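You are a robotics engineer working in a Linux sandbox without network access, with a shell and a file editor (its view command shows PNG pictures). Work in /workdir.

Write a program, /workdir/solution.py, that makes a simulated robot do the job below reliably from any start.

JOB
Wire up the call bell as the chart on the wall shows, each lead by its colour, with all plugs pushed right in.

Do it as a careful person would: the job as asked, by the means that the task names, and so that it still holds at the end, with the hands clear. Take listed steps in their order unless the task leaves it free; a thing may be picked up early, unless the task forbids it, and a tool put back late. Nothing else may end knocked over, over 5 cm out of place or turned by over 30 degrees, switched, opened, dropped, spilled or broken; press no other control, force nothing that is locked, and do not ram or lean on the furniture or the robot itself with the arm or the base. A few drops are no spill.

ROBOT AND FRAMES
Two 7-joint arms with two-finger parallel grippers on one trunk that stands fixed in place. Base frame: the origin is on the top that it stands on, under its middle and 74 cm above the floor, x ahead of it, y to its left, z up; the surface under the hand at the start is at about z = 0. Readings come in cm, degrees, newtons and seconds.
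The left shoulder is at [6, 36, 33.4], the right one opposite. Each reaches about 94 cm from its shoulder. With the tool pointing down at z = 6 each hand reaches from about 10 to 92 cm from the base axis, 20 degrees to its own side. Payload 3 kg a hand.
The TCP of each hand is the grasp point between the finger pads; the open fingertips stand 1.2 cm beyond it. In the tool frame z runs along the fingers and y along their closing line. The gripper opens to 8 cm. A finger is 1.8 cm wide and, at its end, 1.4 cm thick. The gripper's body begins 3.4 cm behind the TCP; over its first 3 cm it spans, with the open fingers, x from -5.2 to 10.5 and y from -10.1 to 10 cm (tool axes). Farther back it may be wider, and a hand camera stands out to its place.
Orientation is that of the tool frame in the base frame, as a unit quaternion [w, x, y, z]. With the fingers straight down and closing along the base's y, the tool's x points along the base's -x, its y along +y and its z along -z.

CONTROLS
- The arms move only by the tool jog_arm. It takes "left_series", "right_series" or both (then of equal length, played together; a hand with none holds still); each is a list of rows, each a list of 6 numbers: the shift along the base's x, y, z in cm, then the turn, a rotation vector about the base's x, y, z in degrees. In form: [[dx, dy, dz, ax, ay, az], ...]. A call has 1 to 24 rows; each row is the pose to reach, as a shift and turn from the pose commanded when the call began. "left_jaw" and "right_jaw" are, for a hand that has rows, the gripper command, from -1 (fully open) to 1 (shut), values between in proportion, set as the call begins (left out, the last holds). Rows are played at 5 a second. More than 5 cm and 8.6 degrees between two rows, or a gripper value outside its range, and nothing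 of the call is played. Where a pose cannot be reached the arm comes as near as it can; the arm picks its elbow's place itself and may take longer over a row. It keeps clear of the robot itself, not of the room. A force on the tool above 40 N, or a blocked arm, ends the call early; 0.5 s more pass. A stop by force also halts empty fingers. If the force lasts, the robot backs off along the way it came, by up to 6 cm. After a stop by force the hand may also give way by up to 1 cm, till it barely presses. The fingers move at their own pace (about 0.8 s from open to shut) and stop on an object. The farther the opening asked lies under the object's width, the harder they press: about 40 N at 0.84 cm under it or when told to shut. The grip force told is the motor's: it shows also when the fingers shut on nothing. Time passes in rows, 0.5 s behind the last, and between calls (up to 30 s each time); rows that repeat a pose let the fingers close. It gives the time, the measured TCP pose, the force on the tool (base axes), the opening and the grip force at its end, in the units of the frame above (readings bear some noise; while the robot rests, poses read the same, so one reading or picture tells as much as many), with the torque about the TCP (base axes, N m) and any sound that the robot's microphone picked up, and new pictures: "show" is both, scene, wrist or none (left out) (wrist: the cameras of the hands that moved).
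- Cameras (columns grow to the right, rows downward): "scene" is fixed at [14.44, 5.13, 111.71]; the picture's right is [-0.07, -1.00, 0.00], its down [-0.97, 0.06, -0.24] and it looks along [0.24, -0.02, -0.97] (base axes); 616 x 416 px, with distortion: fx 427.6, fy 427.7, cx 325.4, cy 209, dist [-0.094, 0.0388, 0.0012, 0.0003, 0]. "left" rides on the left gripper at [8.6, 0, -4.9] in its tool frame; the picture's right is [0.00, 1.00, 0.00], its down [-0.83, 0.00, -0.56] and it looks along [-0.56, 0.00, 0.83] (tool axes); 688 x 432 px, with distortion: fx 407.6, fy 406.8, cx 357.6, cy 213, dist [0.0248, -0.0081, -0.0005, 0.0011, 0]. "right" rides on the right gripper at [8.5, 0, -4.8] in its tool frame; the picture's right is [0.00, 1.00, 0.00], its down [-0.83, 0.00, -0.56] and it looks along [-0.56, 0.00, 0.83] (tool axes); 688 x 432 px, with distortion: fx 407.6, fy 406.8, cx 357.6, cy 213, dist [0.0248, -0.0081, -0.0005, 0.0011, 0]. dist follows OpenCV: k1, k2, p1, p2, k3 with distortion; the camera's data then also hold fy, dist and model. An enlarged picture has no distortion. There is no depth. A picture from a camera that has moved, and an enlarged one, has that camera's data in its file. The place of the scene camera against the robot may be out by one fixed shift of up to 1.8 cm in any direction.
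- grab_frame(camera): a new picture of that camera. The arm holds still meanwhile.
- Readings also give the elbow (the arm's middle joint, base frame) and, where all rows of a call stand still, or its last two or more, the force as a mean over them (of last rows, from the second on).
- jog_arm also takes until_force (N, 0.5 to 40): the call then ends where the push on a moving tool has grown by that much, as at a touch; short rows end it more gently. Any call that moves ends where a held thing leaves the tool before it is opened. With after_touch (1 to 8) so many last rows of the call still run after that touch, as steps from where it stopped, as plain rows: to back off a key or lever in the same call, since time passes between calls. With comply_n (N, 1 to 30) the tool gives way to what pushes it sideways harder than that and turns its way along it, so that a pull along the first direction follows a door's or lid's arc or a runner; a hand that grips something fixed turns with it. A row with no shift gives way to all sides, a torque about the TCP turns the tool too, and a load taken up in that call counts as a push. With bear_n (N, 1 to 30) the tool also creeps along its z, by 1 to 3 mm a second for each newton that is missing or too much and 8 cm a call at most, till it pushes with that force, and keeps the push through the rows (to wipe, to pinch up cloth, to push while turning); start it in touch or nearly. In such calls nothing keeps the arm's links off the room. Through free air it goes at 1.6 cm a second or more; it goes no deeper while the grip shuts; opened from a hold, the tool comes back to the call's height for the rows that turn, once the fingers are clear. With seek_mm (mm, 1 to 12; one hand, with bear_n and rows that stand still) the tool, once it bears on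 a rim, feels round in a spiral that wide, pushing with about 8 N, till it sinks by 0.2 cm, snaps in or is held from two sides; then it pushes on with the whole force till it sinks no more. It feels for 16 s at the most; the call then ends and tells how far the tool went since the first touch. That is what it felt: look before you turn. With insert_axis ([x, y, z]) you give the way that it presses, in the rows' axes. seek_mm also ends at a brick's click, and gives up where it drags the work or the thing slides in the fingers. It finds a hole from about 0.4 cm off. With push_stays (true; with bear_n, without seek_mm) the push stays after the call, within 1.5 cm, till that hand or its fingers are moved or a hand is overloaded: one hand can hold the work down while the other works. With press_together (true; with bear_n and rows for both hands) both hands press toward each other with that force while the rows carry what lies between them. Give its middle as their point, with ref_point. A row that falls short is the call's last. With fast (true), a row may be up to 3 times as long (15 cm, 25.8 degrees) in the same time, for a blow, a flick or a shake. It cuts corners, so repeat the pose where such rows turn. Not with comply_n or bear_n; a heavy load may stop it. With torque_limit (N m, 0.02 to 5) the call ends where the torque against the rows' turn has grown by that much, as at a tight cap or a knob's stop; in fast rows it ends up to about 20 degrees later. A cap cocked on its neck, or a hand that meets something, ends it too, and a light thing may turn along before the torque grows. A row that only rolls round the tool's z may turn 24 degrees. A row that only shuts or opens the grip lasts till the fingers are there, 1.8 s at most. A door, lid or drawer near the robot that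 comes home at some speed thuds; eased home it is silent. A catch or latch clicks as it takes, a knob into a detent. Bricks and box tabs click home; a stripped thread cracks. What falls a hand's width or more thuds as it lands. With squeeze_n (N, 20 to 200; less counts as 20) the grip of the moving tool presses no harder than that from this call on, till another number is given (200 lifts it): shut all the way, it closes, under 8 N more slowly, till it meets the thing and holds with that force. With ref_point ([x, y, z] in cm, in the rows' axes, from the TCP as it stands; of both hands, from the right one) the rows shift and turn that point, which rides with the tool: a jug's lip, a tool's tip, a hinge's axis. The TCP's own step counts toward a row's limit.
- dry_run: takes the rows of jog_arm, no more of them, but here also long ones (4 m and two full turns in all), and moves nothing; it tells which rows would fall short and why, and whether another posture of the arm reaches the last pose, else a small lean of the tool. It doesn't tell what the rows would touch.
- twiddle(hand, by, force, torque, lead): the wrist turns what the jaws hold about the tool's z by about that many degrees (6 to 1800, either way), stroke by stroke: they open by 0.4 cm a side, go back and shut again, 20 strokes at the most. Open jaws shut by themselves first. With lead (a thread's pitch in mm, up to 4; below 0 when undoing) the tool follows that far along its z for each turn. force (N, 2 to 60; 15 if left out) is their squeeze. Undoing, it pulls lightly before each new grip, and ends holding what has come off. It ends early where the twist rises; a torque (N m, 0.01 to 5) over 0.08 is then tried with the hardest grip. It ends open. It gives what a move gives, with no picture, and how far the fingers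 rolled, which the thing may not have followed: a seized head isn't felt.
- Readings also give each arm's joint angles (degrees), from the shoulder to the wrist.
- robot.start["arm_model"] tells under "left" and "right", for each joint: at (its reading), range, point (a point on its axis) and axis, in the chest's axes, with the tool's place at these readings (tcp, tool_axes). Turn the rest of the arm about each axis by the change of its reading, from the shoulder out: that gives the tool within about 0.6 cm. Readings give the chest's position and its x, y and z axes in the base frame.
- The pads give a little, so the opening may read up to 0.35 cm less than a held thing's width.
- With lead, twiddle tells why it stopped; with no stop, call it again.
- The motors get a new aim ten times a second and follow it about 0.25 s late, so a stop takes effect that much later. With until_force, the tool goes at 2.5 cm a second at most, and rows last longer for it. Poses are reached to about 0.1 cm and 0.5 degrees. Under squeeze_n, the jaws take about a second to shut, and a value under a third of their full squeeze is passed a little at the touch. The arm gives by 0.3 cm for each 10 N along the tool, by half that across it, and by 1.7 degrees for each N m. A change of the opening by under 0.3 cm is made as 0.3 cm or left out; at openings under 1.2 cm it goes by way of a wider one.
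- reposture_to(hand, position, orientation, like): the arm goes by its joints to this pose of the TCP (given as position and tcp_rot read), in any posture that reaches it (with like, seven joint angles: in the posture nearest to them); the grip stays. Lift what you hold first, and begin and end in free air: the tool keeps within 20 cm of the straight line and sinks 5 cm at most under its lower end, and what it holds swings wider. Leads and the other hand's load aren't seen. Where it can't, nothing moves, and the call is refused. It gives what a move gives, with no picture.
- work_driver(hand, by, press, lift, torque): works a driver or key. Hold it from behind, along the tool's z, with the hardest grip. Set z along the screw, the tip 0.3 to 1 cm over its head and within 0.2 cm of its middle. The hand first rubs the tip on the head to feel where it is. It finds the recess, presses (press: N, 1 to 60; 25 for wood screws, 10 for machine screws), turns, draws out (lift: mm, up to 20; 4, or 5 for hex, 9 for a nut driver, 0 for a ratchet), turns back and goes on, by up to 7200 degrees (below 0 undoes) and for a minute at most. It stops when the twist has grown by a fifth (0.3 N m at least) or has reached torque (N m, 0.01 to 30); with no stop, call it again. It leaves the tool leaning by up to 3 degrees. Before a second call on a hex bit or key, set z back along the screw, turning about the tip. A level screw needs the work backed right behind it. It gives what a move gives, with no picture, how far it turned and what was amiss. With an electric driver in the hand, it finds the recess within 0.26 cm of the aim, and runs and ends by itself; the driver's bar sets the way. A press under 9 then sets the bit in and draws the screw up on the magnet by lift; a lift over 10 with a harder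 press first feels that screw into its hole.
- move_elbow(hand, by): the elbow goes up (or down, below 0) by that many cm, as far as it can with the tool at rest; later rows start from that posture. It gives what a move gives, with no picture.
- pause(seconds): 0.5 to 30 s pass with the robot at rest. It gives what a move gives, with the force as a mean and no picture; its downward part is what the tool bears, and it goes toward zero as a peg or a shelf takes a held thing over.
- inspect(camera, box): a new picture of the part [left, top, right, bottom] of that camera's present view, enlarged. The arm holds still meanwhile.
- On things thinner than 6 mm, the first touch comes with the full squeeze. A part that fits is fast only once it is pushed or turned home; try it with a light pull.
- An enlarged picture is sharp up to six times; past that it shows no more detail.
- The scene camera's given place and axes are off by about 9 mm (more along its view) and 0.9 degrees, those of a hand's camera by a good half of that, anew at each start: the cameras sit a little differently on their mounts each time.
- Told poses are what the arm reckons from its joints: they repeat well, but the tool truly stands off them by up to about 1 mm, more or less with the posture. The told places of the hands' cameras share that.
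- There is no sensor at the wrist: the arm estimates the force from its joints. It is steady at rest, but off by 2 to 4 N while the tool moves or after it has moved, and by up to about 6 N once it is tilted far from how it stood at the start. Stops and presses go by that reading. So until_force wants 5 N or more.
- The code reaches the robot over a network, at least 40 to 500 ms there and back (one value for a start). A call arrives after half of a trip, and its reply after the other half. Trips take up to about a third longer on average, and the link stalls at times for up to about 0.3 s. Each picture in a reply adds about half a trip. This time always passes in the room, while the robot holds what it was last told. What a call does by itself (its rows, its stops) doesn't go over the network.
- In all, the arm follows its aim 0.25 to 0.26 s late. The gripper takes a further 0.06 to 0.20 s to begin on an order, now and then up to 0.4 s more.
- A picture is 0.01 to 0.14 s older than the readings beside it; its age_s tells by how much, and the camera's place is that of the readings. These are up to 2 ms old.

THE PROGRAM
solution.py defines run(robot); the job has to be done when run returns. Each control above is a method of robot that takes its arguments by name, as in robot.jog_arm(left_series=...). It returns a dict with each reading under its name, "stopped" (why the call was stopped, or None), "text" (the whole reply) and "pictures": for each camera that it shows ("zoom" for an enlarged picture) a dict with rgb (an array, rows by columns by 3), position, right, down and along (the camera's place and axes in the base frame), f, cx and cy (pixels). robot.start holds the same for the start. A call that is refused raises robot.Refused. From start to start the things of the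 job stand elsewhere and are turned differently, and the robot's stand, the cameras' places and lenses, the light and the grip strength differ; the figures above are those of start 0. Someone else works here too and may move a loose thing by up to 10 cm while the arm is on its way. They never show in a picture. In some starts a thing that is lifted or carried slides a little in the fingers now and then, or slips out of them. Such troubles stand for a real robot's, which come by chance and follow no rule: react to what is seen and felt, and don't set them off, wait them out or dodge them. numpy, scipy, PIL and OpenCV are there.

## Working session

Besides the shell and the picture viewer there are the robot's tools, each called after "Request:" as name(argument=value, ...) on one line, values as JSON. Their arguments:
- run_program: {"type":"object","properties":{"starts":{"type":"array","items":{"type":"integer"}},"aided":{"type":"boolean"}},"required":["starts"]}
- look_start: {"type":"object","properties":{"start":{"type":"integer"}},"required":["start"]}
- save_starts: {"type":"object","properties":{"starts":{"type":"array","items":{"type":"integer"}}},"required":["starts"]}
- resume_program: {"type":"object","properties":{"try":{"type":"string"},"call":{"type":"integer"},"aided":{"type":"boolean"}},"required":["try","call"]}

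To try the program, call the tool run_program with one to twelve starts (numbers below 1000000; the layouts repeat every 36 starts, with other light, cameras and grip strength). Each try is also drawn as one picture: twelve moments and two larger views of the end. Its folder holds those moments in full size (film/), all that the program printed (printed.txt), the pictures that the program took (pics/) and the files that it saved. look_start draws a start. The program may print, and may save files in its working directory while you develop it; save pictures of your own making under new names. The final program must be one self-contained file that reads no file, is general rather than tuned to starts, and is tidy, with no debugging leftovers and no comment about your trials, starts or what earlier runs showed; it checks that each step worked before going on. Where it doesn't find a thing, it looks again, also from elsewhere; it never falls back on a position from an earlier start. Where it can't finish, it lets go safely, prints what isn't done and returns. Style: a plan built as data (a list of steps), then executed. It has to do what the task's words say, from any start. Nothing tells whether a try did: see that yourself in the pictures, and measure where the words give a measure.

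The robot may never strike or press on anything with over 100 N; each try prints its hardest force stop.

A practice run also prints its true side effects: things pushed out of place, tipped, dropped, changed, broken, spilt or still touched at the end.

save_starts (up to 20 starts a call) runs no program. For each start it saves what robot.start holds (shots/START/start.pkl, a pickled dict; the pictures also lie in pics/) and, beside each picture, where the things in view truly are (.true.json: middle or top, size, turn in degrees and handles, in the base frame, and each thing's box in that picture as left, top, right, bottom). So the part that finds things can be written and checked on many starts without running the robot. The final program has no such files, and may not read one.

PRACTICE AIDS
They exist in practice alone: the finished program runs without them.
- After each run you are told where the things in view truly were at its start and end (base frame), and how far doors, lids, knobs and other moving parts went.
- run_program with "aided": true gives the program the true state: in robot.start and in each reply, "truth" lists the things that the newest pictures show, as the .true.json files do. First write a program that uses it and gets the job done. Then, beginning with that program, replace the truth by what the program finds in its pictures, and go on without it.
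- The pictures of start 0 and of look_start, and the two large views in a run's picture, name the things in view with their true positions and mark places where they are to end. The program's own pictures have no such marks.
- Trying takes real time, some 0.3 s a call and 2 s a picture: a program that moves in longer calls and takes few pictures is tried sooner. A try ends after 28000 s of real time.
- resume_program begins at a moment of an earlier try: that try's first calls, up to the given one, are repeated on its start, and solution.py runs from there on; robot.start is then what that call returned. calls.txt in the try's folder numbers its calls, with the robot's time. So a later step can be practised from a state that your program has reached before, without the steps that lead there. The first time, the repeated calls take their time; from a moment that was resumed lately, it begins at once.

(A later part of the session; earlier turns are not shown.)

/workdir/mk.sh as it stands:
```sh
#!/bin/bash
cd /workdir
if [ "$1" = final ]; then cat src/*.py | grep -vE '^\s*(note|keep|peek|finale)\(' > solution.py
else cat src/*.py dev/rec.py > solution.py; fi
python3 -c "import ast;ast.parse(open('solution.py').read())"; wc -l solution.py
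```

```bash
cd /workdir; cat solution.py | tail -60; cat tmp/ov.sh tmp/sl.sh tmp/push.sh tmp/tops.sh; cat tmp/rp.py; ls; ls -d runs/* 2>/dev/null | tail -30; nproc
```

```text
import numpy as np
def show(tag, r, h='left'):
    extra = [l for l in r['text'].split('\n') if 'heard' in l or 'went since' in l]
    print(tag, r['time'], r[h+'_position'], 'F', r[h+'_force'], 'M', r[h+'_moment'], (r['stopped'] or '')[:20], extra, end=' ')
def run(robot):
    rows = lambda d, s: [[min(d, s*(i+1)), 0, 0, 0, 0, 0] for i in range(int(np.ceil(d/s)))]
    r = robot.jog_arm(left_series=[[0, -0.04, .27, 0, 0, 0]] * 3)
    r = robot.jog_arm(left_series=rows(1.5, .3))
    for i in range(14):
        r = robot.jog_arm(left_series=rows(.3, .1) + [[.3, 0, 0, 0, 0, 0]] * 2); show('s', r)
        r = robot.inspect(camera='left', box=[300, 200, 420, 280]); print([t['centre'] for t in r['truth'] if t['name']=='blue plug' and t['centre'][2] > 3])
#!/bin/bash
for r in "$@"; do echo "## $r"; awk '/^#[0-9]/{n=$1} /^=====|SETBACK|^   plug|moving|ORDER|HOOKED|leant|CHECK/{print n, $0}' $r/log.txt | sed 's/array//g; s/np.float64//g; s/  */ /g; s/out \[-\?0\. -\?0\. -\?0\.\] //' | cut -c1-170; done
#!/bin/bash
awk -v a=$2 -v b=$3 '/^#[0-9]/{n=substr($1,2)+0} n>=a&&n<=b' runs/$1/log.txt | sed "s/jog_arm //; s/reposture_to/REP/; s/(left hand)//; s/(right hand)//; s/'until_force'/uf/; s/stopped in row/STOP/; s/: the force on the tool changed.*//; s/; the commanded.*//; s/_jaw//; s/ t=[0-9.]*//; s/ g=[0-9.]*//; s/, /,/g; s/np.float64//g; s/array//g" | cut -c1-170
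#!/bin/bash
# the pushes that did not snap
for r in "$@"; do echo "## $r"; awk '/INHAND/{buf=$0; on=1; next} on{buf=buf "\n" $0; k++} on&&/heard: snap/{on=0;k=0} on&&/SETBACK/{print buf; on=0;k=0}' $r/log.txt | grep -vE "reposture|picture|'right_jaw': -1|'left_jaw': -1" | sed "s/jog_arm //; s/ q=\[[^]]*\]//; s/'insert_axis[^]]*\]//; s/(left hand)//; s/(right hand)//; s/'until_force'/uf/; s/stopped in row/STOP/; s/: the force on the tool changed.*//; s/; the commanded.*//" | cut -c1-160; done
#!/bin/bash
# usage: tops.sh run call... : the top view of each study
r=$1; shift; fs=""
for n in "$@"; do f=$(ls runs/$r/v*_study.pkl | awk -v n=$n '{k=substr($0,index($0,"/v")+2,4)+0; if(k<=n) a[++i]=$0} END{print a[i-2]}'); fs="$fs $f"; done
python3 tmp/vm.py tmp/m.png 3 0.66 $fs
# replay helpers
exec(open('/workdir/tmp/ld.py').read())
import re
def note(*a): print(*a)
class FakeRobot:
    class Refused(Exception): pass
    def __init__(s,n): s.start=pickle.load(open(f'/workdir/shots/{n%36}/start.pkl','rb'))
PAIRS = [('blue', 9), ('blue', 3), ('yellow', 10), ('yellow', 5), ('red', 7), ('red', 2), ('green', 6), ('green', 4), ('black', 1), ('black', 0)]
YS=[30.5,19.5,14,9.5,5,0.5,-7.5,-12,-16.5,-21,-25.5]
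def layout_job(n,job=None):
    job=job or Job(FakeRobot(n)); sh=5 if n%36 in (4,19,25,29) else 0
    job.sockets=[Socket(np.array([50.5,y+sh,5.1])) for y in YS]; job.rig.room=Room((50.5,2.5+sh,0),0,0)
    for c,k in PAIRS: job.sockets[k].colour=c
    job.loose=[Plug(c,s,a) for c,s,a,_ in truth(n)]
    return job
def replay(a):
    r,n=a.split(':'); n=int(n); r=glob.glob(f'/workdir/runs/{r}')[0]
    job=Job(FakeRobot(int(re.findall(r'start(\d+)',r)[0])))
    s=pickle.load(open(f'{r}/s{n:04d}.pk','rb'))
    job.rig.room=Room(*s['room'],0); job.loose=[Plug(*p) for p in s['loose']]
    for d in s['sockets']:
        k=Socket(d['place']); vars(k).update(d); job.sockets.append(k)
    fs=[f for f in sorted(glob.glob(r+'/v*_study.pkl')) if int(os.path.basename(f)[1:5])<=n][-3:]
    views=[loadv(f) for f in fs]; job.rig.state=views[-1].state
    boards=[BoardMap(v,job.room) for v in views]
    pl=[Plug(*p) for p,_ in s['spots']]
    scene=Scene(boards,np.mean([p.middle for p in pl],0),[Plug(*p) for p in s['found']],job.solid()); spots=[]
    for p,(_,k) in zip(pl,s['spots']):
        k=job.sockets[k]; other=next(e for e in job.ends(p.colour) if e is not k)
        spots.append(Spot(scene,p,k,other if spots or other.filled else None,spots[0].plug if spots else None))
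    return job,spots,views
dev
log.txt
mk.sh
pics
runs
shots
solution.py
src
start0
tmp
runs/007_start2
runs/007_start25
runs/007_start29
runs/007_start30
runs/007_start4
runs/007_start6
runs/007_start9
runs/008_start8
runs/009_start1
runs/009_start8
runs/010_start1
runs/010_start8
runs/011_start1
runs/011_start8
runs/012_start1
runs/012_start8
runs/013_start0
runs/013_start14
runs/013_start19
runs/013_start2
runs/013_start21
runs/013_start23
runs/013_start25
runs/013_start28
runs/013_start29
runs/013_start4
runs/013_start5
runs/013_start6
runs/014_start28
runs/015_start28
2
```

```bash
cd /workdir; ./mk.sh final; cat runs/014_start28/printed.txt | cut -c1-220 | head -30; echo; cat runs/015_start28/printed.txt | cut -c1-220 | head -30; tmp/push.sh runs/013_* | head -120
```

```text
1459 solution.py
start 286.3 [44.15, -20.94, 5.67] [0.207, 0.0, 0.978, 0.001] F [0.1, -1.3, 2.8] M [0.09, 0.23, 0.19]  []
touch 288.6 [45.88, -20.97, 5.72] [0.206, 0.0, 0.979, 0.001] F [0.2, -1.5, 1.8] M [-0.02, 0.09, -0.07] stopped in row 8 (left hand): the force on the tool changed by as much []
comply 293.1 [48.33, -20.97, 5.87] [0.198, 0.001, 0.98, 0.001] F [-29.7, -1.0, 1.6] M [-0.09, 0.19, -0.03]  ['heard: snap']
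pause 294.2 [48.38, -20.97, 5.88] [0.198, 0.001, 0.98, 0.001] F [-29.4, -0.9, 2.2] M [-0.07, 0.19, 0.05]  []
[([45.5, -14.9, 1.3], -105.0, 90), ([50.0, -21.0, 5.1], -90.0, 90)]

s 290.7 [45.81, -20.98, 5.98] F [-4.5, -1.2, 2.7] M [-0.01, -0.07, 0.04]  [] [[48.1, -21.0, 5.2]]
s 292.4 [45.91, -21.02, 5.96] F [-8.6, 1.2, 2.9] M [-0.05, -0.01, 0.03]  [] [[48.2, -21.0, 5.2]]
s 294.0 [46.3, -21.0, 5.97] F [-7.5, 1.2, 2.0] M [-0.13, -0.11, -0.05]  [] [[48.6, -21.0, 5.2]]
s 295.7 [46.49, -21.0, 5.94] F [-7.8, 1.5, 3.1] M [0.04, 0.14, -0.03]  [] [[48.7, -21.0, 5.2]]
s 297.4 [46.58, -21.0, 5.94] F [-12.4, 1.9, 2.1] M [-0.05, 0.3, -0.02]  [] [[48.8, -21.0, 5.1]]
s 299.2 [46.67, -21.04, 5.91] F [-18.1, 4.8, 2.5] M [0.06, 0.21, 0.24]  [] [[48.9, -21.0, 5.1]]
s 300.9 [46.78, -21.03, 5.84] F [-23.7, 5.8, 4.4] M [0.13, 0.24, 0.4]  [] [[49.0, -21.0, 5.1]]
s 302.6 [47.34, -20.99, 5.84] F [-18.0, 3.8, 0.4] M [-0.05, 0.26, 0.06]  [] [[49.5, -21.0, 5.1]]
s 304.3 [47.54, -20.99, 5.82] F [-19.2, 4.5, 0.6] M [-0.06, 0.11, 0.2]  [] [[49.7, -21.0, 5.1]]
s 306.0 [47.82, -21.0, 5.81] F [-19.6, 3.6, 1.7] M [-0.04, 0.29, 0.27]  ['heard: snap'] [[50.0, -21.0, 5.1]]
s 307.6 [47.83, -21.0, 5.81] F [-26.1, 6.5, 3.0] M [-0.03, 0.32, 0.29]  [] [[50.0, -21.0, 5.1]]
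s 309.3 [48.05, -21.03, 5.8] F [-29.4, 8.3, 4.6] M [-0.11, 0.46, 0.38]  [] [[50.0, -21.0, 5.1]]
s 311.0 [48.38, -21.03, 5.81] F [-28.6, 6.6, 3.4] M [0.24, 0.36, 0.39]  [] [[50.0, -21.0, 5.1]]
s 312.7 [48.49, -21.02, 5.81] F [-33.4, 8.5, 3.7] M [0.0, -0.1, 0.25]  [] [[50.0, -21.0, 5.1]]bash: tmp/push.sh: Permission denied
```

```bash
cd /workdir; chmod +x tmp/*.sh; tmp/push.sh runs/013_* | head -150
```

```text
## runs/013_start0
## runs/013_start14
## runs/013_start19
   truth yellow plug [46.4, -20.5, 5.1] 0.0 90 INHAND [ 0.02 -0.07 -0.01]
#196 t=470.4 left 14 {uf: 8.0} -> p=[46.06, -20.48, 5.98] F=[1.8, -0.2, -1.3] o=1.26 g=40.2  STOP 9 
#197 t=473.4 left 21 {uf: 28} -> p=[46.68, -20.49, 5.94] F=[-0.6, 1.1, -1.6] o=1.26 g=39.9  STOP 12 
#198 t=474.5 left 3 {} -> p=[46.68, -20.49, 5.95] F=[-0.5, 0.4, -1.8] o=1.26 g=39.3  
#199 t=477.6 left 21 {uf: 36} -> p=[47.68, -20.41, 5.98] F=[11.0, -2.7, -3.0] o=1.26 g=39.7  STOP 12 
#200 t=478.8 left 3 {} -> p=[47.67, -20.39, 5.98] F=[12.2, -5.2, -3.6] o=1.26 g=40.4  
#201 t=480.0 left 20 {uf: 16.0} -> p=[47.47, -20.43, 5.99] F=[-2.2, 0.0, -1.5] o=1.26 g=39.9  STOP 1 
#202 t=481.4 left 3 {'left_jaw': 0.4} -> p=[47.55, -20.39, 5.96] F=[0.4, 0.5, -1.2] o=2.37 g=0.1  
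#203 t=484.2 left 4 {uf: 10.0} -> p=[45.74, -20.44, 10.08] F=[1.1, 0.2, -1.6] o=2.37 g=0.1  
#204 t=489.7 left 7 {uf: 10.0, 'left_jaw': 0.4} -> p=[45.79, -20.46, 21.05] F=[0.7, 0.7, -1.6] o=2.37 g=0.0  
   CHECK yellow -20 0.95 0.62 0.05 -1 True
SETBACK Setback('the plug did not snap in') 
## runs/013_start2
   truth yellow plug [46.4, -25.5, 5.0] 0.0 90 INHAND [-0.05  0.02 -0.01]
#183 t=446.8 left 15 {uf: 8.0} -> p=[46.15, -25.5, 5.82] F=[2.4, -0.8, 0.7] o=1.29 g=36.5  STOP 9 
#184 t=449.5 left 21 {uf: 28} -> p=[46.77, -25.56, 5.95] F=[0.6, 1.7, 0.8] o=1.29 g=36.8  STOP 10 
#185 t=450.7 left 3 {} -> p=[46.77, -25.52, 5.92] F=[0.5, 1.3, 2.4] o=1.29 g=37.2  
#186 t=453.5 left 21 {uf: 36} -> p=[47.11, -25.53, 5.91] F=[-0.4, 1.6, 2.5] o=1.29 g=37.4  STOP 11 
#187 t=454.7 left 3 {} -> p=[47.11, -25.54, 5.91] F=[-0.3, 1.7, 2.7] o=1.29 g=37.0  
#188 t=468.1 left 18 {uf: 16.0} -> p=[33.11, -12.06, 2.45] F=[0.3, 0.2, 1.4] o=1.29 g=37.0  
#189 t=469.5 left 3 {'left_jaw': 0.4} -> p=[33.1, -12.06, 2.45] F=[0.3, 0.2, 1.5] o=2.38 g=0.0  
#190 t=472.3 left 4 {uf: 10.0} -> p=[32.04, -10.58, 6.54] F=[1.1, -1.0, -1.4] o=2.38 g=0.0  
#191 t=479.3 left 8 {uf: 10.0, 'left_jaw': 0.4} -> p=[32.04, -10.64, 20.96] F=[1.5, 0.9, 0.4] o=2.38 g=0.1  
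   CHECK yellow -26 0.0 0.04 0.03 0 False
SETBACK Setback('the plug did not snap in') 
## runs/013_start21
## runs/013_start23
   truth red plug [46.3, -12.0, 5.0] 0.0 90 INHAND [-0.08 -0.13 -0.03]
#92 t=188.3 left 15 {uf: 8.0} -> p=[46.63, -11.88, 5.88] F=[1.7, 0.1, 1.6] o=1.25 g=37.7  STOP 11 
#93 t=190.4 left 18 {uf: 28} -> p=[46.85, -11.96, 5.94] F=[1.8, 1.3, 1.5] o=1.25 g=38.1  STOP 8 
#94 t=191.6 left 3 {} -> p=[46.84, -11.91, 5.93] F=[5.9, -1.7, -1.4] o=1.25 g=37.4  
#95 t=194.2 left 20 {uf: 36} -> p=[47.41, -11.86, 5.99] F=[11.0, -1.1, 0.2] o=1.28 g=37.9  STOP 10 
#96 t=195.4 left 3 {} -> p=[47.41, -11.86, 5.98] F=[11.5, -3.0, -1.2] o=1.28 g=38.2  
#97 t=196.6 left 15 {uf: 16.0} -> p=[47.22, -11.88, 5.91] F=[-1.5, 0.6, -0.2] o=1.28 g=38.1  STOP 1 
#98 t=197.9 left 3 {'left_jaw': 0.4} -> p=[47.36, -11.85, 5.99] F=[1.6, 0.4, 0.2] o=2.37 g=0.0  
#99 t=200.7 left 4 {uf: 10.0} -> p=[45.56, -11.82, 10.03] F=[1.2, 0.7, 0.8] o=2.37 g=0.0  
#100 t=206.3 left 7 {uf: 10.0, 'left_jaw': 0.4} -> p=[45.57, -11.82, 20.98] F=[2.0, 1.1, -0.6] o=2.37 g=0.0  
   CHECK red -12 0.92 0.81 0.01 -1 True
SETBACK Setback('the plug did not snap in') 
## runs/013_start25
## runs/013_start28
   truth blue plug [46.4, -21.0, 4.9] 0.0 90 INHAND [ 0.03 -0.05  0.08]
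#131 t=288.6 left 14 {uf: 8.0} -> p=[45.88, -20.97, 5.7] F=[0.2, -1.5, 1.8] o=1.24 g=45.1  STOP 8 
#132 t=291.5 left 22 {uf: 28} -> p=[46.78, -20.99, 5.79] F=[3.5, -0.3, 1.9] o=1.24 g=45.2  STOP 12 
#133 t=292.7 left 3 {} -> p=[46.78, -20.98, 5.77] F=[2.9, -0.6, 3.3] o=1.24 g=45.3  
#134 t=295.8 left 20 {uf: 36} -> p=[47.52, -21.01, 5.65] F=[3.4, -1.4, 3.4] o=1.24 g=45.4  STOP 13 
#135 t=297.0 left 3 {} -> p=[47.52, -20.99, 5.65] F=[3.5, -2.2, 0.0] o=1.24 g=44.6  
#136 t=304.7 left 10 {uf: 16.0} -> p=[41.6, -19.25, 2.44] F=[1.4, -0.7, 3.5] o=1.24 g=44.7  
#137 t=306.1 left 3 {'left_jaw': 0.4} -> p=[41.6, -19.25, 2.44] F=[1.4, -0.6, 3.7] o=2.44 g=0.1  
#138 t=308.9 left 4 {uf: 10.0} -> p=[39.77, -19.26, 6.47] F=[0.7, -0.1, 1.4] o=2.44 g=0.1  
#139 t=315.9 left 8 {uf: 10.0, 'left_jaw': 0.4} -> p=[39.79, -19.32, 20.98] F=[0.5, -0.6, 1.1] o=2.44 g=0.0  
   CHECK blue -21 0.0 2.7 -0.01 0 False
SETBACK Setback('the plug did not snap in') 
   truth blue plug [46.4, -21.0, 5.0] 0.0 90 INHAND [ 0.04 -0.03  0.13]
#178 t=415.0 left 14 {uf: 8.0} -> p=[45.87, -20.95, 5.72] F=[0.8, -0.6, 1.1] o=1.27 g=45.1  STOP 8 
#179 t=417.9 left 22 {uf: 28} -> p=[46.72, -21.02, 5.8] F=[-3.1, -0.2, 2.7] o=1.27 g=45.5  STOP 12 
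#180 t=419.1 left 3 {} -> p=[46.72, -21.02, 5.8] F=[-2.4, 0.2, 2.8] o=1.27 g=45.0  
#181 t=421.9 left 21 {uf: 36} -> p=[46.95, -21.04, 5.81] F=[0.4, 2.6, 4.0] o=1.27 g=45.2  STOP 11 
#182 t=423.1 left 3 {} -> p=[46.95, -21.04, 5.8] F=[0.2, 2.5, 4.0] o=1.27 g=44.9  
#183 t=430.5 left 11 {uf: 16.0} -> p=[42.01, -19.33, 2.28] F=[0.3, -0.2, 1.4] o=1.27 g=45.3  
#184 t=431.8 left 3 {'left_jaw': 0.4} -> p=[42.01, -19.33, 2.28] F=[0.2, -0.2, 1.5] o=2.38 g=0.1  
#185 t=434.6 left 4 {uf: 10.0} -> p=[40.21, -19.8, 6.42] F=[1.6, -0.7, -0.7] o=2.38 g=0.1  
#186 t=441.7 left 8 {uf: 10.0, 'left_jaw': 0.4} -> p=[40.16, -19.81, 21.01] F=[-0.5, -1.1, 0.2] o=2.38 g=0.1  
   CHECK blue -21 0.0 2.7 -0.01 0 False
SETBACK Setback('the plug did not snap in') 
   truth blue plug [46.4, -20.9, 4.9] 0.0 90 INHAND [0.03 0.   0.05]
#245 t=590.3 left 14 {uf: 8.0} -> p=[45.91, -20.97, 5.71] F=[1.2, -2.6, 1.3] o=1.24 g=44.9  STOP 8 
#246 t=592.7 left 22 {uf: 28} -> p=[46.58, -20.99, 5.78] F=[-2.1, 0.3, 1.3] o=1.24 g=45.0  STOP 9 
#247 t=593.9 left 3 {} -> p=[46.58, -20.99, 5.78] F=[-1.4, -0.1, 0.8] o=1.24 g=45.4  
#248 t=598.2 left 21 {uf: 36} -> p=[48.6, -21.02, 5.74] F=[0.7, -0.1, 1.8] o=1.24 g=45.2  STOP 18 
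#249 t=599.3 left 3 {} -> p=[48.6, -21.02, 5.74] F=[0.8, -0.2, 1.6] o=1.24 g=44.7  
#250 t=600.5 left 12 {uf: 16.0} -> p=[48.56, -20.98, 5.72] F=[-1.2, -0.3, 2.8] o=1.24 g=45.1  STOP 1 
#251 t=601.8 left 3 {'left_jaw': 0.4} -> p=[48.64, -21.02, 5.74] F=[0.1, -0.4, 2.5] o=2.35 g=0.0  
#252 t=604.6 left 4 {uf: 10.0} -> p=[46.75, -21.02, 9.79] F=[0.3, -0.2, 0.5] o=2.35 g=0.1  
#253 t=610.3 left 7 {uf: 10.0, 'left_jaw': 0.4} -> p=[46.74, -20.98, 20.96] F=[1.1, -0.4, 0.4] o=2.35 g=0.1  
   CHECK blue -21 0.94 0.14 -0.11 1 True
SETBACK Setback('the plug did not snap in') 
   truth black plug [47.3, 30.6, 5.0] 0.0 90 INHAND [ 0.08 -0.08  0.04]
#471 t=1168.7 right 8 {uf: 8.0} -> p=[47.06, 30.58, 5.71] F=[2.4, 0.6, 0.2] o=1.24 g=45.3  STOP 6 
#472 t=1171.0 right 15 {uf: 28} -> p=[47.23, 30.59, 5.71] F=[0.1, -0.9, 1.8] o=1.24 g=44.6  STOP 8 
#473 t=1172.2 right 3 {} -> p=[47.22, 30.59, 5.71] F=[-2.0, -2.5, 0.8] o=1.24 g=44.6  
#474 t=1176.3 right 18 {uf: 36} -> p=[49.03, 30.62, 5.7] F=[-29.4, -14.9, 6.7] o=1.24 g=44.8  
#475 t=1177.5 right 3 {} -> p=[49.03, 30.61, 5.71] F=[-2.5, 0.1, 0.0] o=1.24 g=44.8  
#476 t=1189.6 right 13 {uf: 16.0} -> p=[33.18, 25.24, 2.46] F=[-0.1, 1.4, 4.5] o=1.27 g=44.8  
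#477 t=1191.0 right 3 {'right_jaw': 0.4} -> p=[33.18, 25.24, 2.45] F=[-0.2, 1.3, 4.6] o=2.37 g=0.1  
#478 t=1193.7 right 4 {uf: 10.0} -> p=[31.33, 25.18, 6.54] F=[2.4, -1.3, 1.7] o=2.37 g=0.1  
#479 t=1200.8 right 8 {uf: 10.0, 'right_jaw': 0.4} -> p=[31.32, 25.22, 20.95] F=[-0.2, 1.3, 0.5] o=2.37 g=0.0  
   CHECK black 31 0.0 0.05 0.03 0 False
SETBACK Setback('the plug did not snap in') 
   truth black plug [47.3, 30.6, 5.0] 0.0 90 INHAND [ 0.12 -0.07  0.06]
#500 t=1257.8 right 8 {uf: 8.0} -> p=[46.94, 30.58, 5.73] F=[-0.4, 0.4, 3.1] o=1.24 g=45.2  STOP 6 
#501 t=1260.2 right 16 {uf: 28} -> p=[47.24, 30.62, 5.73] F=[-0.2, 0.3, 0.1] o=1.24 g=45.0  STOP 9 
#502 t=1261.4 right 3 {} -> p=[47.25, 30.61, 5.74] F=[-0.1, 1.0, -0.7] o=1.24 g=44.8  
#503 t=1265.4 right 17 {uf: 36} -> p=[48.94, 30.61, 5.59] F=[-28.7, -14.9, 3.8] o=1.26 g=44.7  
#504 t=1266.6 right 3 {} -> p=[48.94, 30.59, 5.6] F=[-1.2, -0.9, 1.2] o=1.24 g=45.2  
#505 t=1279.2 right 14 {uf: 16.0} -> p=[31.63, 25.46, 2.46] F=[0.7, 0.8, 4.0] o=1.24 g=45.0  
#506 t=1280.7 right 3 {'right_jaw': 0.4} -> p=[31.63, 25.46, 2.45] F=[0.7, 0.7, 4.1] o=2.44 g=0.1  
#507 t=1283.5 right 4 {uf: 10.0} -> p=[29.76, 25.47, 6.56] F=[0.2, -2.2, 3.4] o=2.44 g=0.0  
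#508 t=1290.5 right 8 {uf: 10.0, 'right_jaw': 0.4} -> p=[29.71, 25.48, 20.93] F=[2.1, -0.1, 0.8] o=2.44 g=0.0  
   CHECK black 31 0.0 0.05 0.03 0 False
SETBACK Setback('the plug did not snap in') 
   truth black plug [47.3, 30.5, 5.0] 0.0 90 INHAND [ 0.06 -0.09  0.07]
#548 t=1393.8 right 8 {uf: 8.0} -> p=[46.96, 30.6, 5.72] F=[-0.4, -1.4, 1.2] o=1.24 g=45.1  STOP 6 
#549 t=1396.3 right 16 {uf: 28} -> p=[47.29, 30.59, 5.76] F=[-2.8, -4.5, 2.7] o=1.24 g=45.3  STOP 10 
#550 t=1397.5 right 3 {} -> p=[47.29, 30.59, 5.76] F=[-2.8, -4.4, 2.9] o=1.24 g=44.7  
#551 t=1401.5 right 17 {uf: 36} -> p=[49.05, 30.62, 5.79] F=[-27.8, -16.9, 8.1] o=1.24 g=45.2  
#552 t=1402.7 right 3 {} -> p=[49.05, 30.61, 5.78] F=[-1.0, -0.9, 0.0] o=1.24 g=44.8  
#553 t=1414.5 right 14 {uf: 16.0} -> p=[33.3, 25.97, 2.41] F=[1.5, 1.0, 4.5] o=1.27 g=45.0  
#554 t=1415.9 right 3 {'right_jaw': 0.4} -> p=[33.3, 25.97, 2.41] F=[1.4, 1.0, 4.7] o=2.37 g=0.0  
#555 t=1418.7 right 4 {uf: 10.0} -> p=[31.47, 26.01, 6.52] F=[-0.6, -0.6, 0.3] o=2.37 g=0.1  
#556 t=1425.7 right 8 {uf: 10.0, 'right_jaw': 0.4} -> p=[31.47, 25.98, 21.01] F=[0.7, -1.3, 1.2] o=2.37 g=0.2  
   CHECK black 31 0.0 0.05 0.03 0 False
SETBACK Setback('the plug did not snap in') 
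   truth black plug [47.3, 30.6, 5.0] 0.0 90 INHAND [ 0.05 -0.05  0.08]
#660 t=1685.5 right 8 {uf: 8.0} -> p=[46.93, 30.58, 5.75] F=[-0.3, -1.9, 2.3] o=1.24 g=44.9  STOP 6 
#661 t=1687.8 right 16 {uf: 28} -> p=[47.27, 30.62, 5.69] F=[-0.2, -0.7, 1.1] o=1.24 g=44.7  STOP 9 
#662 t=1689.0 right 3 {} -> p=[47.26, 30.6, 5.67] F=[-0.9, -4.8, 2.5] o=1.24 g=45.4  
#663 t=1692.0 right 17 {uf: 36} -> p=[47.81, 30.61, 5.71] F=[-1.1, -4.3, 5.2] o=1.27 g=44.9  STOP 12 
#664 t=1693.2 right 3 {} -> p=[47.81, 30.61, 5.7] F=[-1.1, -3.7, 6.2] o=1.27 g=44.7  
#665 t=1704.0 right 13 {uf: 16.0} -> p=[34.85, 26.26, 2.29] F=[0.6, -0.7, 3.9] o=1.27 g=44.8  
#666 t=1705.3 right 3 {'right_jaw': 0.4} -> p=[34.85, 26.26, 2.29] F=[0.5, -0.7, 3.7] o=2.37 g=0.2  
#667 t=1708.1 right 4 {uf: 10.0} -> p=[32.99, 26.23, 6.34] F=[0.8, -0.9, 2.6] o=2.37 g=0.0  
#668 t=1715.3 right 8 {uf: 10.0, 'right_jaw': 0.4} -> p=[32.96, 26.22, 20.94] F=[2.2, -1.2, 3.3] o=2.37 g=0.1  
   CHECK black 31 0.0 0.05 0.03 0 False
SETBACK Setback('the plug did not snap in') 
## runs/013_start29
   truth black plug [47.4, 35.5, 5.1] 0.0 90 INHAND [0.04 0.01 0.16]
#423 t=1259.5 right 8 {uf: 8.0} -> p=[47.03, 35.51, 5.78] F=[0.1, 0.5, 0.4] o=1.26 g=39.9  STOP 6 
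#424 t=1262.4 right 16 {uf: 28} -> p=[47.56, 35.56, 5.71] F=[-0.9, -0.8, -1.0] o=1.26 g=39.8  STOP 10 
#425 t=1264.0 right 3 {} -> p=[47.55, 35.52, 5.7] F=[0.2, 0.0, -3.6] o=1.26 g=39.9  
#426 t=1265.7 right 19 {uf: 16.0} -> p=[47.38, 35.52, 5.92] F=[-4.1, -1.8, 0.0] o=1.26 g=39.5  STOP 1 
#427 t=1268.3 right 3 {'right_jaw': 0.4} -> p=[47.38, 35.52, 5.92] F=[-0.4, -0.3, 1.7] o=2.37 g=0.0  
#428 t=1271.5 right 4 {uf: 10.0} -> p=[45.67, 35.49, 9.97] F=[0.2, -1.3, 0.9] o=2.37 g=0.1  
#429 t=1277.5 right 7 {uf: 10.0, 'right_jaw': 0.4} -> p=[45.83, 35.45, 20.9] F=[-0.2, 0.1, 0.7] o=2.37 g=0.0  
   CHECK black 36 0.78 0.37 0.04 0 True
SETBACK Setback('the right arm has no room for its next move') 
## runs/013_start4
   truth blue plug [46.4, -15.9, 5.0] 0.0 90 INHAND [ 0.02 -0.03 -0.07]
#402 t=1066.4 left 15 {uf: 8.0} -> p=[46.14, -15.91, 5.94] F=[4.4, 0.5, 1.2] o=1.26 g=38.3  STOP 9 
#403 t=1069.4 left 21 {uf: 28} -> p=[46.78, -15.92, 5.99] F=[-0.1, 1.9, 3.0] o=1.26 g=37.9  STOP 12 
#404 t=1070.7 left 3 {} -> p=[46.78, -15.91, 5.99] F=[3.3, -1.7, 0.3] o=1.26 g=38.0  
#405 t=1073.6 left 21 {uf: 36} -> p=[47.54, -15.91, 5.99] F=[14.5, -4.9, -1.2] o=1.29 g=38.1  STOP 11 
#406 t=1074.9 left 3 {} -> p=[47.53, -15.91, 5.98] F=[14.9, -5.2, -2.0] o=1.29 g=38.2  
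#407 t=1076.2 left 14 {uf: 16.0} -> p=[47.27, -15.92, 6.01] F=[-2.3, 0.7, 0.9] o=1.29 g=37.9  STOP 1 
#408 t=1078.0 left 3 {'left_jaw': 0.4} -> p=[47.26, -15.92, 6.0] F=[1.8, 1.4, 0.1] o=2.38 g=0.0  
#409 t=1080.9 left 4 {uf: 10.0} -> p=[45.65, -15.82, 10.05] F=[1.6, 1.6, 0.2] o=2.38 g=0.1  
#410 t=1086.6 left 7 {uf: 10.0, 'left_jaw': 0.4} -> p=[45.86, -15.79, 20.96] F=[2.0, 0.8, -0.9] o=2.38 g=0.1  
```

```bash
cd /workdir; tmp/ov.sh runs/013_start2 runs/013_start5 | grep -v CHECK
```

```text
## runs/013_start2
 ===== find the sockets
#37 ===== read the chart
#40 ===== find the loose plugs
#47 ===== wire the red lead
#57 plug red [45.2 7.1 1.2] -9 to 14 push 0.1 ('right', -0.0) cable 13 [(([44.1, 0.4, 1.2]), -15, (0.0))]
#82 plug red [44.9 -0.1 1.2] -16 to -12 push 0.0 ('left', 0.0) cable 13 []
#96 ===== wire the blue lead
#105 plug blue [ 36.5 -20.2 1.2] 18 to -21 push 0.0 ('left', 0.0) cable 13 [(([ 38.5, -26.6, 1.2]), -21, (0.0))]
#128 plug blue [ 41.8 -29.7 1.2] -19 to 9 push 0.0 ('left', -0.0) cable 13 []
#142 ===== wire the yellow lead
#151 plug yellow [33.4 -6.8 1.2] 0 to 0 push 0.0 ('left', -0.0) out [-2.2 0. 0. ] cable 13 [(([ 33.2, -11.2, 1.2]), -52, (0.0))]
#174 plug yellow [ 34.6 -14.2 1.2] -56 to -26 push 0.0 ('left', 0.0) cable 13 []
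#194 SETBACK Setback('the plug did not snap in') 
#194 ===== wire the yellow lead
#203 plug yellow [ 34.5 -14.1 1.2] -58 to -26 push 0.0 ('left', 0.0) cable 13 []
#219 ===== wire the green lead
#233 plug green [37.8 0.2 1.2] -26 to 5 push 12.5 ('right', -0.0) out [-0.9 0.5 0. ] cable 13 []
#233 moving lever 2 crowd 0.0 awk 2.1 [37.8 0.2 1.2] -> [34.9 2.1 1.2] -7 trouble 0.0
#251 plug green [34.7 1.5 1.5] -16 to 5 push 0.0 ('right', -0.0) cable 13 [(([35.4, 13.1, 1.2]), 37, (2.2))]
#274 plug green [36. 16.5 1.2] 7 to -8 push 0.0 ('right', 0.0) cable 13 []
#288 ===== wire the black lead
#297 plug black [36.2 22.1 1.2] 68 to 30 push 0.0 ('right', -0.0) cable 13 [(([41.8, 19.6, 1.2]), -18, (0.0))]
#320 plug black [44. 19.8 1.2] 82 to 19 push 1.9 None cable 11 []
#320 SETBACK Blocked('a black plug lies where it cannot be taken') 
#320 ===== check all plugs
#331 ===== find the loose plugs
#340 ===== wire the black lead
#350 plug black [44. 19.8 1.2] 82 to 19 push 1.8 None cable 11 []
#350 SETBACK Blocked('a black plug lies where it cannot be taken') 
#350 ===== check all plugs
#361 ===== find the loose plugs
#371 ===== wire the black lead
#381 plug black [44. 19.8 1.2] 82 to 19 push 1.9 None cable 11 []
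#381 SETBACK Blocked('a black plug lies where it cannot be taken') 
#381 ===== check all plugs
#392 ===== let go
#392 ===== take the hands clear
## runs/013_start5
 ===== find the sockets
#36 ===== read the chart
#39 ===== find the loose plugs
#46 ===== wire the red lead
#55 plug red [40.8 -3.3 1.2] 5 to -12 push 0.0 ('left', 0.0) cable 13 [(([40.1, 3.5, 1.2]), 34, (0.0))]
#79 plug red [40.4 4.3 1.2] 39 to 14 push 0.0 ('right', -0.0) cable 13 []
#93 ===== wire the green lead
#102 plug green [39.8 8.8 1.2] 13 to 5 push 70.5 ('right', -0.0) out [-5.1 -1.2 0. ] cable 13 [(([38.3, 15.5, 1.2]), 30, (1.5))]
#102 moving lever 2 crowd 0.0 awk 2.0 [39.8 8.8 1.2] -> [33.8 8.6 1.2] 5 trouble 0.0
#120 plug green [35.2 8.6 1.2] 19 to 5 push 0.0 ('right', -0.0) cable 13 [(([38.3, 15.4, 1.2]), 30, (2.0))]
#143 plug green [36.4 20.1 1.2] 33 to -8 push 0.0 ('right', 0.0) cable 8 []
#157 ===== wire the blue lead
#168 plug blue [ 43.2 -18.7 1.2] 9 to -21 push 0.0 ('left', 0.0) cable 13 [(([ 44.3, -25.4, 1.2]), 3, (0.0))]
#193 plug blue [ 44.7 -25.7 1.2] 10 to 9 push 0.0 ('left', -0.0) cable 13 []
#207 ===== wire the yellow lead
#216 plug yellow [ 32.7 -16.2 1.2] -4 to -26 push 0.0 ('left', 0.0) cable 11 [(([33.1, -9.4, 1.2]), 61, (0.0))]
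#216 moving lever 0 crowd 0.0 awk 0.2 [33.1 -9.4 1.2] -> [ 40.5 -20.4 1.2] -23 trouble 0.0
#235 plug yellow [ 40.3 -21. 1.3] -30 to -26 push 8.6 ('left', 0.0) cable 13 [(([ 35.8, -19.5, 1. ]), 30, (0.0))]
#235 moving lever 0 crowd 0.0 awk 1.6 [ 40.3 -21. 1.3] -> [ 42. -23.7 1.2] -18 trouble 0.0
#254 plug yellow [ 41.3 -23.8 1.3] -27 to -26 push 9.1 ('left', 0.0) cable 13 [(([ 37.6, -21.4, 1.2]), 21, (0.0))]
#254 moving lever 0 crowd 0.0 awk 2.6 [ 41.3 -23.8 1.3] -> [ 39.9 -26.5 1.2] -17 trouble 0.0
#273 plug yellow [ 39.7 -26.7 1.2] -21 to -26 push 0.0 ('left', 0.0) cable 13 [(([ 38.2, -21.7, 1.2]), 17, (1.1))]
#298 plug yellow [ 44.7 -20.9 1.1] 59 to 0 push 64.6 None out [-2. -3.3 -0. ] cable 13 []
#298 moving lever 4 crowd 0.3 awk 4.3 [ 44.7 -20.9 1.1] -> [ 42.1 -18.2 1.2] 41 trouble 0.0
#323 plug yellow [ 47.7 -20.4 1.2] 35 to 0 push 22.6 None out [-4.3 -3. 0. ] cable 13 []
#323 moving lever 9 crowd 4.4 awk 4.2 [ 47.7 -20.4 1.2] -> [ 43.3 -17.5 1.2] 31 trouble 0.0
#341 plug yellow [ 46.9 -21.8 1. ] 43 to 0 push 16.7 None out [-2.4 -2.2 -0. ] cable 13 []
#341 moving lever 6 crowd 0.1 awk 4.6 [ 46.9 -21.8 1. ] -> [ 44.1 -19.1 1.2] 30 trouble 0.0
#359 plug yellow [ 47.5 -22.5 1.2] 28 to 0 push 13.1 None out [-2.5 -1.3 -0. ] cable 13 []
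#359 moving lever 6 crowd 0.1 awk 4.5 [ 47.5 -22.5 1.2] -> [ 43. -18. 1.2] 29 trouble 0.0
#377 plug yellow [ 47.7 -21.4 1.2] 29 to 0 push 28.1 None out [-3.7 -2. 0. ] cable 13 []
#377 moving lever 7 crowd 0.1 awk 6.5 [ 47.7 -21.4 1.2] -> [ 43.2 -18.4 1.2] 28 trouble 0.0
#395 plug yellow [ 44.6 -16.3 1.2] 60 to 0 push 44.7 None cable 13 []
#395 moving lever 1 crowd 0.8 awk 5.6 [ 44.6 -16.3 1.2] -> [ 42. -16.6 1.2] 41 trouble 0.0
#404 SETBACK Blocked('a yellow plug lies where it cannot be taken') 
#404 ===== wire the black lead
#414 plug black [31.5 20.1 1.2] 18 to 19 push 0.0 ('right', -0.0) cable 13 []
#456 plug black [35.2 0.4 1.2] -13 to 30 push 19.5 ('right', -0.0) out [-2.9 0.7 0. ] cable 13 []
#456 moving lever 1 crowd 0.0 awk 2.5 [35.2 0.4 1.2] -> [33.5 4.5 1.2] -32 trouble 0.0
#474 plug black [31. 2.3 1.2] -77 to 30 push 0.0 ('left', 8.0) cable 13 []
#490 ===== check all plugs
#504 ===== find the loose plugs
#513 ===== wire the yellow lead
#522 plug yellow [ 40.5 -15.3 1.2] 79 to 0 push 0.6 None out [-0.3 -1.4 -0. ] cable 13 []
#522 moving lever 10 crowd 0.7 awk 8.0 [ 40.5 -15.3 1.2] -> [ 44.5 -17.5 1.2] 33 trouble 0.0
#540 plug yellow [ 41.6 -13.7 1.2] 75 to 0 push 53.5 None out [-1. -3.9 -0. ] cable 11 []
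#540 moving lever 4 crowd 0.0 awk 6.5 [ 41.6 -13.7 1.2] -> [ 40.7 -17.1 1.2] 44 trouble 3.1
#558 plug yellow [ 37.2 -14.8 1.2] 92 to 0 push 0.0 None out [ 0. -0. -0.] cable 12 []
#558 moving lever 0 crowd 0.0 awk 2.7 [ 37.2 -14.8 1.2] -> [ 41.2 -15.1 1.2] 49 trouble 0.0
#577 plug yellow [ 40.7 -14.5 1.2] 77 to 0 push 3.4 None out [-0.5 -2.1 -0. ] cable 13 []
#577 moving lever 1 crowd 0.0 awk 5.8 [ 40.7 -14.5 1.2] -> [ 43.1 -18.2 1.2] 35 trouble 0.0
#595 plug yellow [ 42. -16.4 1.2] 73 to 0 push 2.9 None out [-1. -3.2 -0. ] cable 13 []
#595 moving lever 9 crowd 0.0 awk 7.7 [ 42. -16.4 1.2] -> [ 41.2 -19.9 1.2] 40 trouble 1.6
#604 SETBACK Blocked('it is taking too long') 
#604 ===== check all plugs
#617 ===== find the loose plugs
#626 ===== wire the yellow lead
#626 SETBACK Blocked('it is taking too long') 
#626 ===== check all plugs
#639 ===== let go
#639 ===== take the hands clear
```

```bash
cd /workdir; grep -H SETBACK runs/013_*/log.txt | sed 's/runs.013_//; s/.log.txt:SETBACK//' | sort | uniq -c; cat tmp/sa.py; python3 tmp/sa.py runs/013_* | cut -c1-200
```

```text
      1 start14 Setback('the left arm has no room for its next move') 
      1 start19 Setback('the plug did not snap in') 
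      3 start2 Blocked('a black plug lies where it cannot be taken') 
      1 start2 Setback('the plug did not snap in') 
      1 start21 Setback('the left hand is caught in a cable') 
      2 start21 Setback('the right arm has no room for its next move') 
      1 start23 Setback('the plug did not snap in') 
      3 start25 Setback('something lies under the fingers') 
      2 start28 Blocked('it is taking too long') 
      7 start28 Setback('the plug did not snap in') 
      1 start29 Setback('the left arm has no room for its next move') 
      1 start29 Setback('the right arm has no room for its next move') 
      1 start4 Setback('something lies under the fingers') 
      1 start4 Setback('the plug did not snap in') 
      1 start5 Blocked('a yellow plug lies where it cannot be taken') 
      2 start5 Blocked('it is taking too long') 
exec(open('/workdir/tmp/rp.py').read())
for r in sys.argv[1:]:
    n=int(r.split('start')[1]); fs=sorted(glob.glob(r+'/s*.pk'))
    if not fs: continue
    s=pickle.load(open(fs[0],'rb')); P=np.array([d['place'] for d in s['sockets']]); sh=5 if n%36 in (4,19,25,29) else 0
    T=np.array([[50.5,y+sh,5.1] for y in YS]); E=P-T
    print(n,'x',E[[0,5,10],0],'y',E[[0,5,10],1],'z',E[[0,5,10],2],'mounts',s['mounts'][0],s['mounts'][1])
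0 x [ 0.01 -0.04 -0.08] y [0.03 0.02 0.07] z [-0.04 -0.05 -0.03] mounts [ 0.45  0.23  0.53 -0.23  0.08  0.05] [-0.51 -0.29 -1.4   0.27 -0.27  0.17]
14 x [-0.1  -0.09 -0.07] y [0.09 0.09 0.08] z [-0.03 -0.06 -0.08] mounts [-0.4  -0.27  0.52 -0.11  0.09  0.01] [-0.56  0.21  0.14  0.19  0.09  0.14]
19 x [-0.13 -0.07 -0.03] y [0.02 0.04 0.07] z [0.03 0.   0.02] mounts [-0.09  0.49  0.14 -0.51 -0.71  0.27] [ 0.14 -0.22  0.2  -0.25 -0.4   0.  ]
2 x [0.02 0.04 0.04] y [-0.05 -0.05 -0.01] z [-0.04 -0.08 -0.07] mounts [-0.11  0.02  0.27 -0.19  0.37  0.53] [-0.05 -0.6   0.41  0.1  -0.1  -0.13]
21 x [-0.06 -0.04 -0.06] y [-0.04 -0.05 -0.06] z [-0.04 -0.04 -0.05] mounts [ 0.09  0.36  0.14  0.63 -0.56  0.15] [-0.01 -0.27  0.79  0.38  0.17 -0.38]
23 x [-0.1  -0.03  0.01] y [0.05 0.12 0.16] z [ 0.01 -0.04 -0.08] mounts [ 0.02  0.55 -0.13  0.12  0.27 -0.21] [-0.46 -0.19 -0.47 -0.1  -0.32 -0.26]
25 x [-0.03  0.03  0.09] y [ 0.   -0.    0.04] z [-0.06 -0.06 -0.03] mounts [ 0.34 -0.12  0.75 -0.   -0.14  0.11] [ 0.31 -0.24 -0.12  0.08 -0.61 -0.03]
28 x [-0.16 -0.08 -0.04] y [0.15 0.14 0.11] z [-0.15 -0.2  -0.24] mounts [-0.24 -0.87 -0.54  0.65  0.12  0.15] [ 0.65  0.26  0.56  0.27 -0.09  0.17]
29 x [-0.04 -0.05 -0.08] y [0.02 0.02 0.04] z [-0.13 -0.1  -0.08] mounts [-0.24 -0.25 -0.76 -0.56 -0.51 -0.23] [ 0.16  0.28  0.22  0.3  -0.47  0.45]
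4 x [-0.05 -0.02 -0.01] y [0.09 0.1  0.15] z [ 0.   -0.02 -0.02] mounts [-0.46 -0.4   1.11  0.05  0.03 -0.56] [ 0.28  0.04  0.65  0.17  0.38 -0.04]
5 x [0.12 0.08 0.04] y [-0.05 -0.09 -0.09] z [-0.17 -0.15 -0.14] mounts [ 0.03 -0.27 -1.31  0.16 -0.15  0.3 ] [ 0.68 -0.59 -1.49 -0.01  0.31  0.08]
6 x [-0.07 -0.02 -0.03] y [-0.11 -0.08 -0.05] z [0.04 0.02 0.02] mounts [ 0.66  0.15 -0.31 -0.15  0.1  -0.37] [0.42 0.2  0.29 0.01 0.03 0.07]
```

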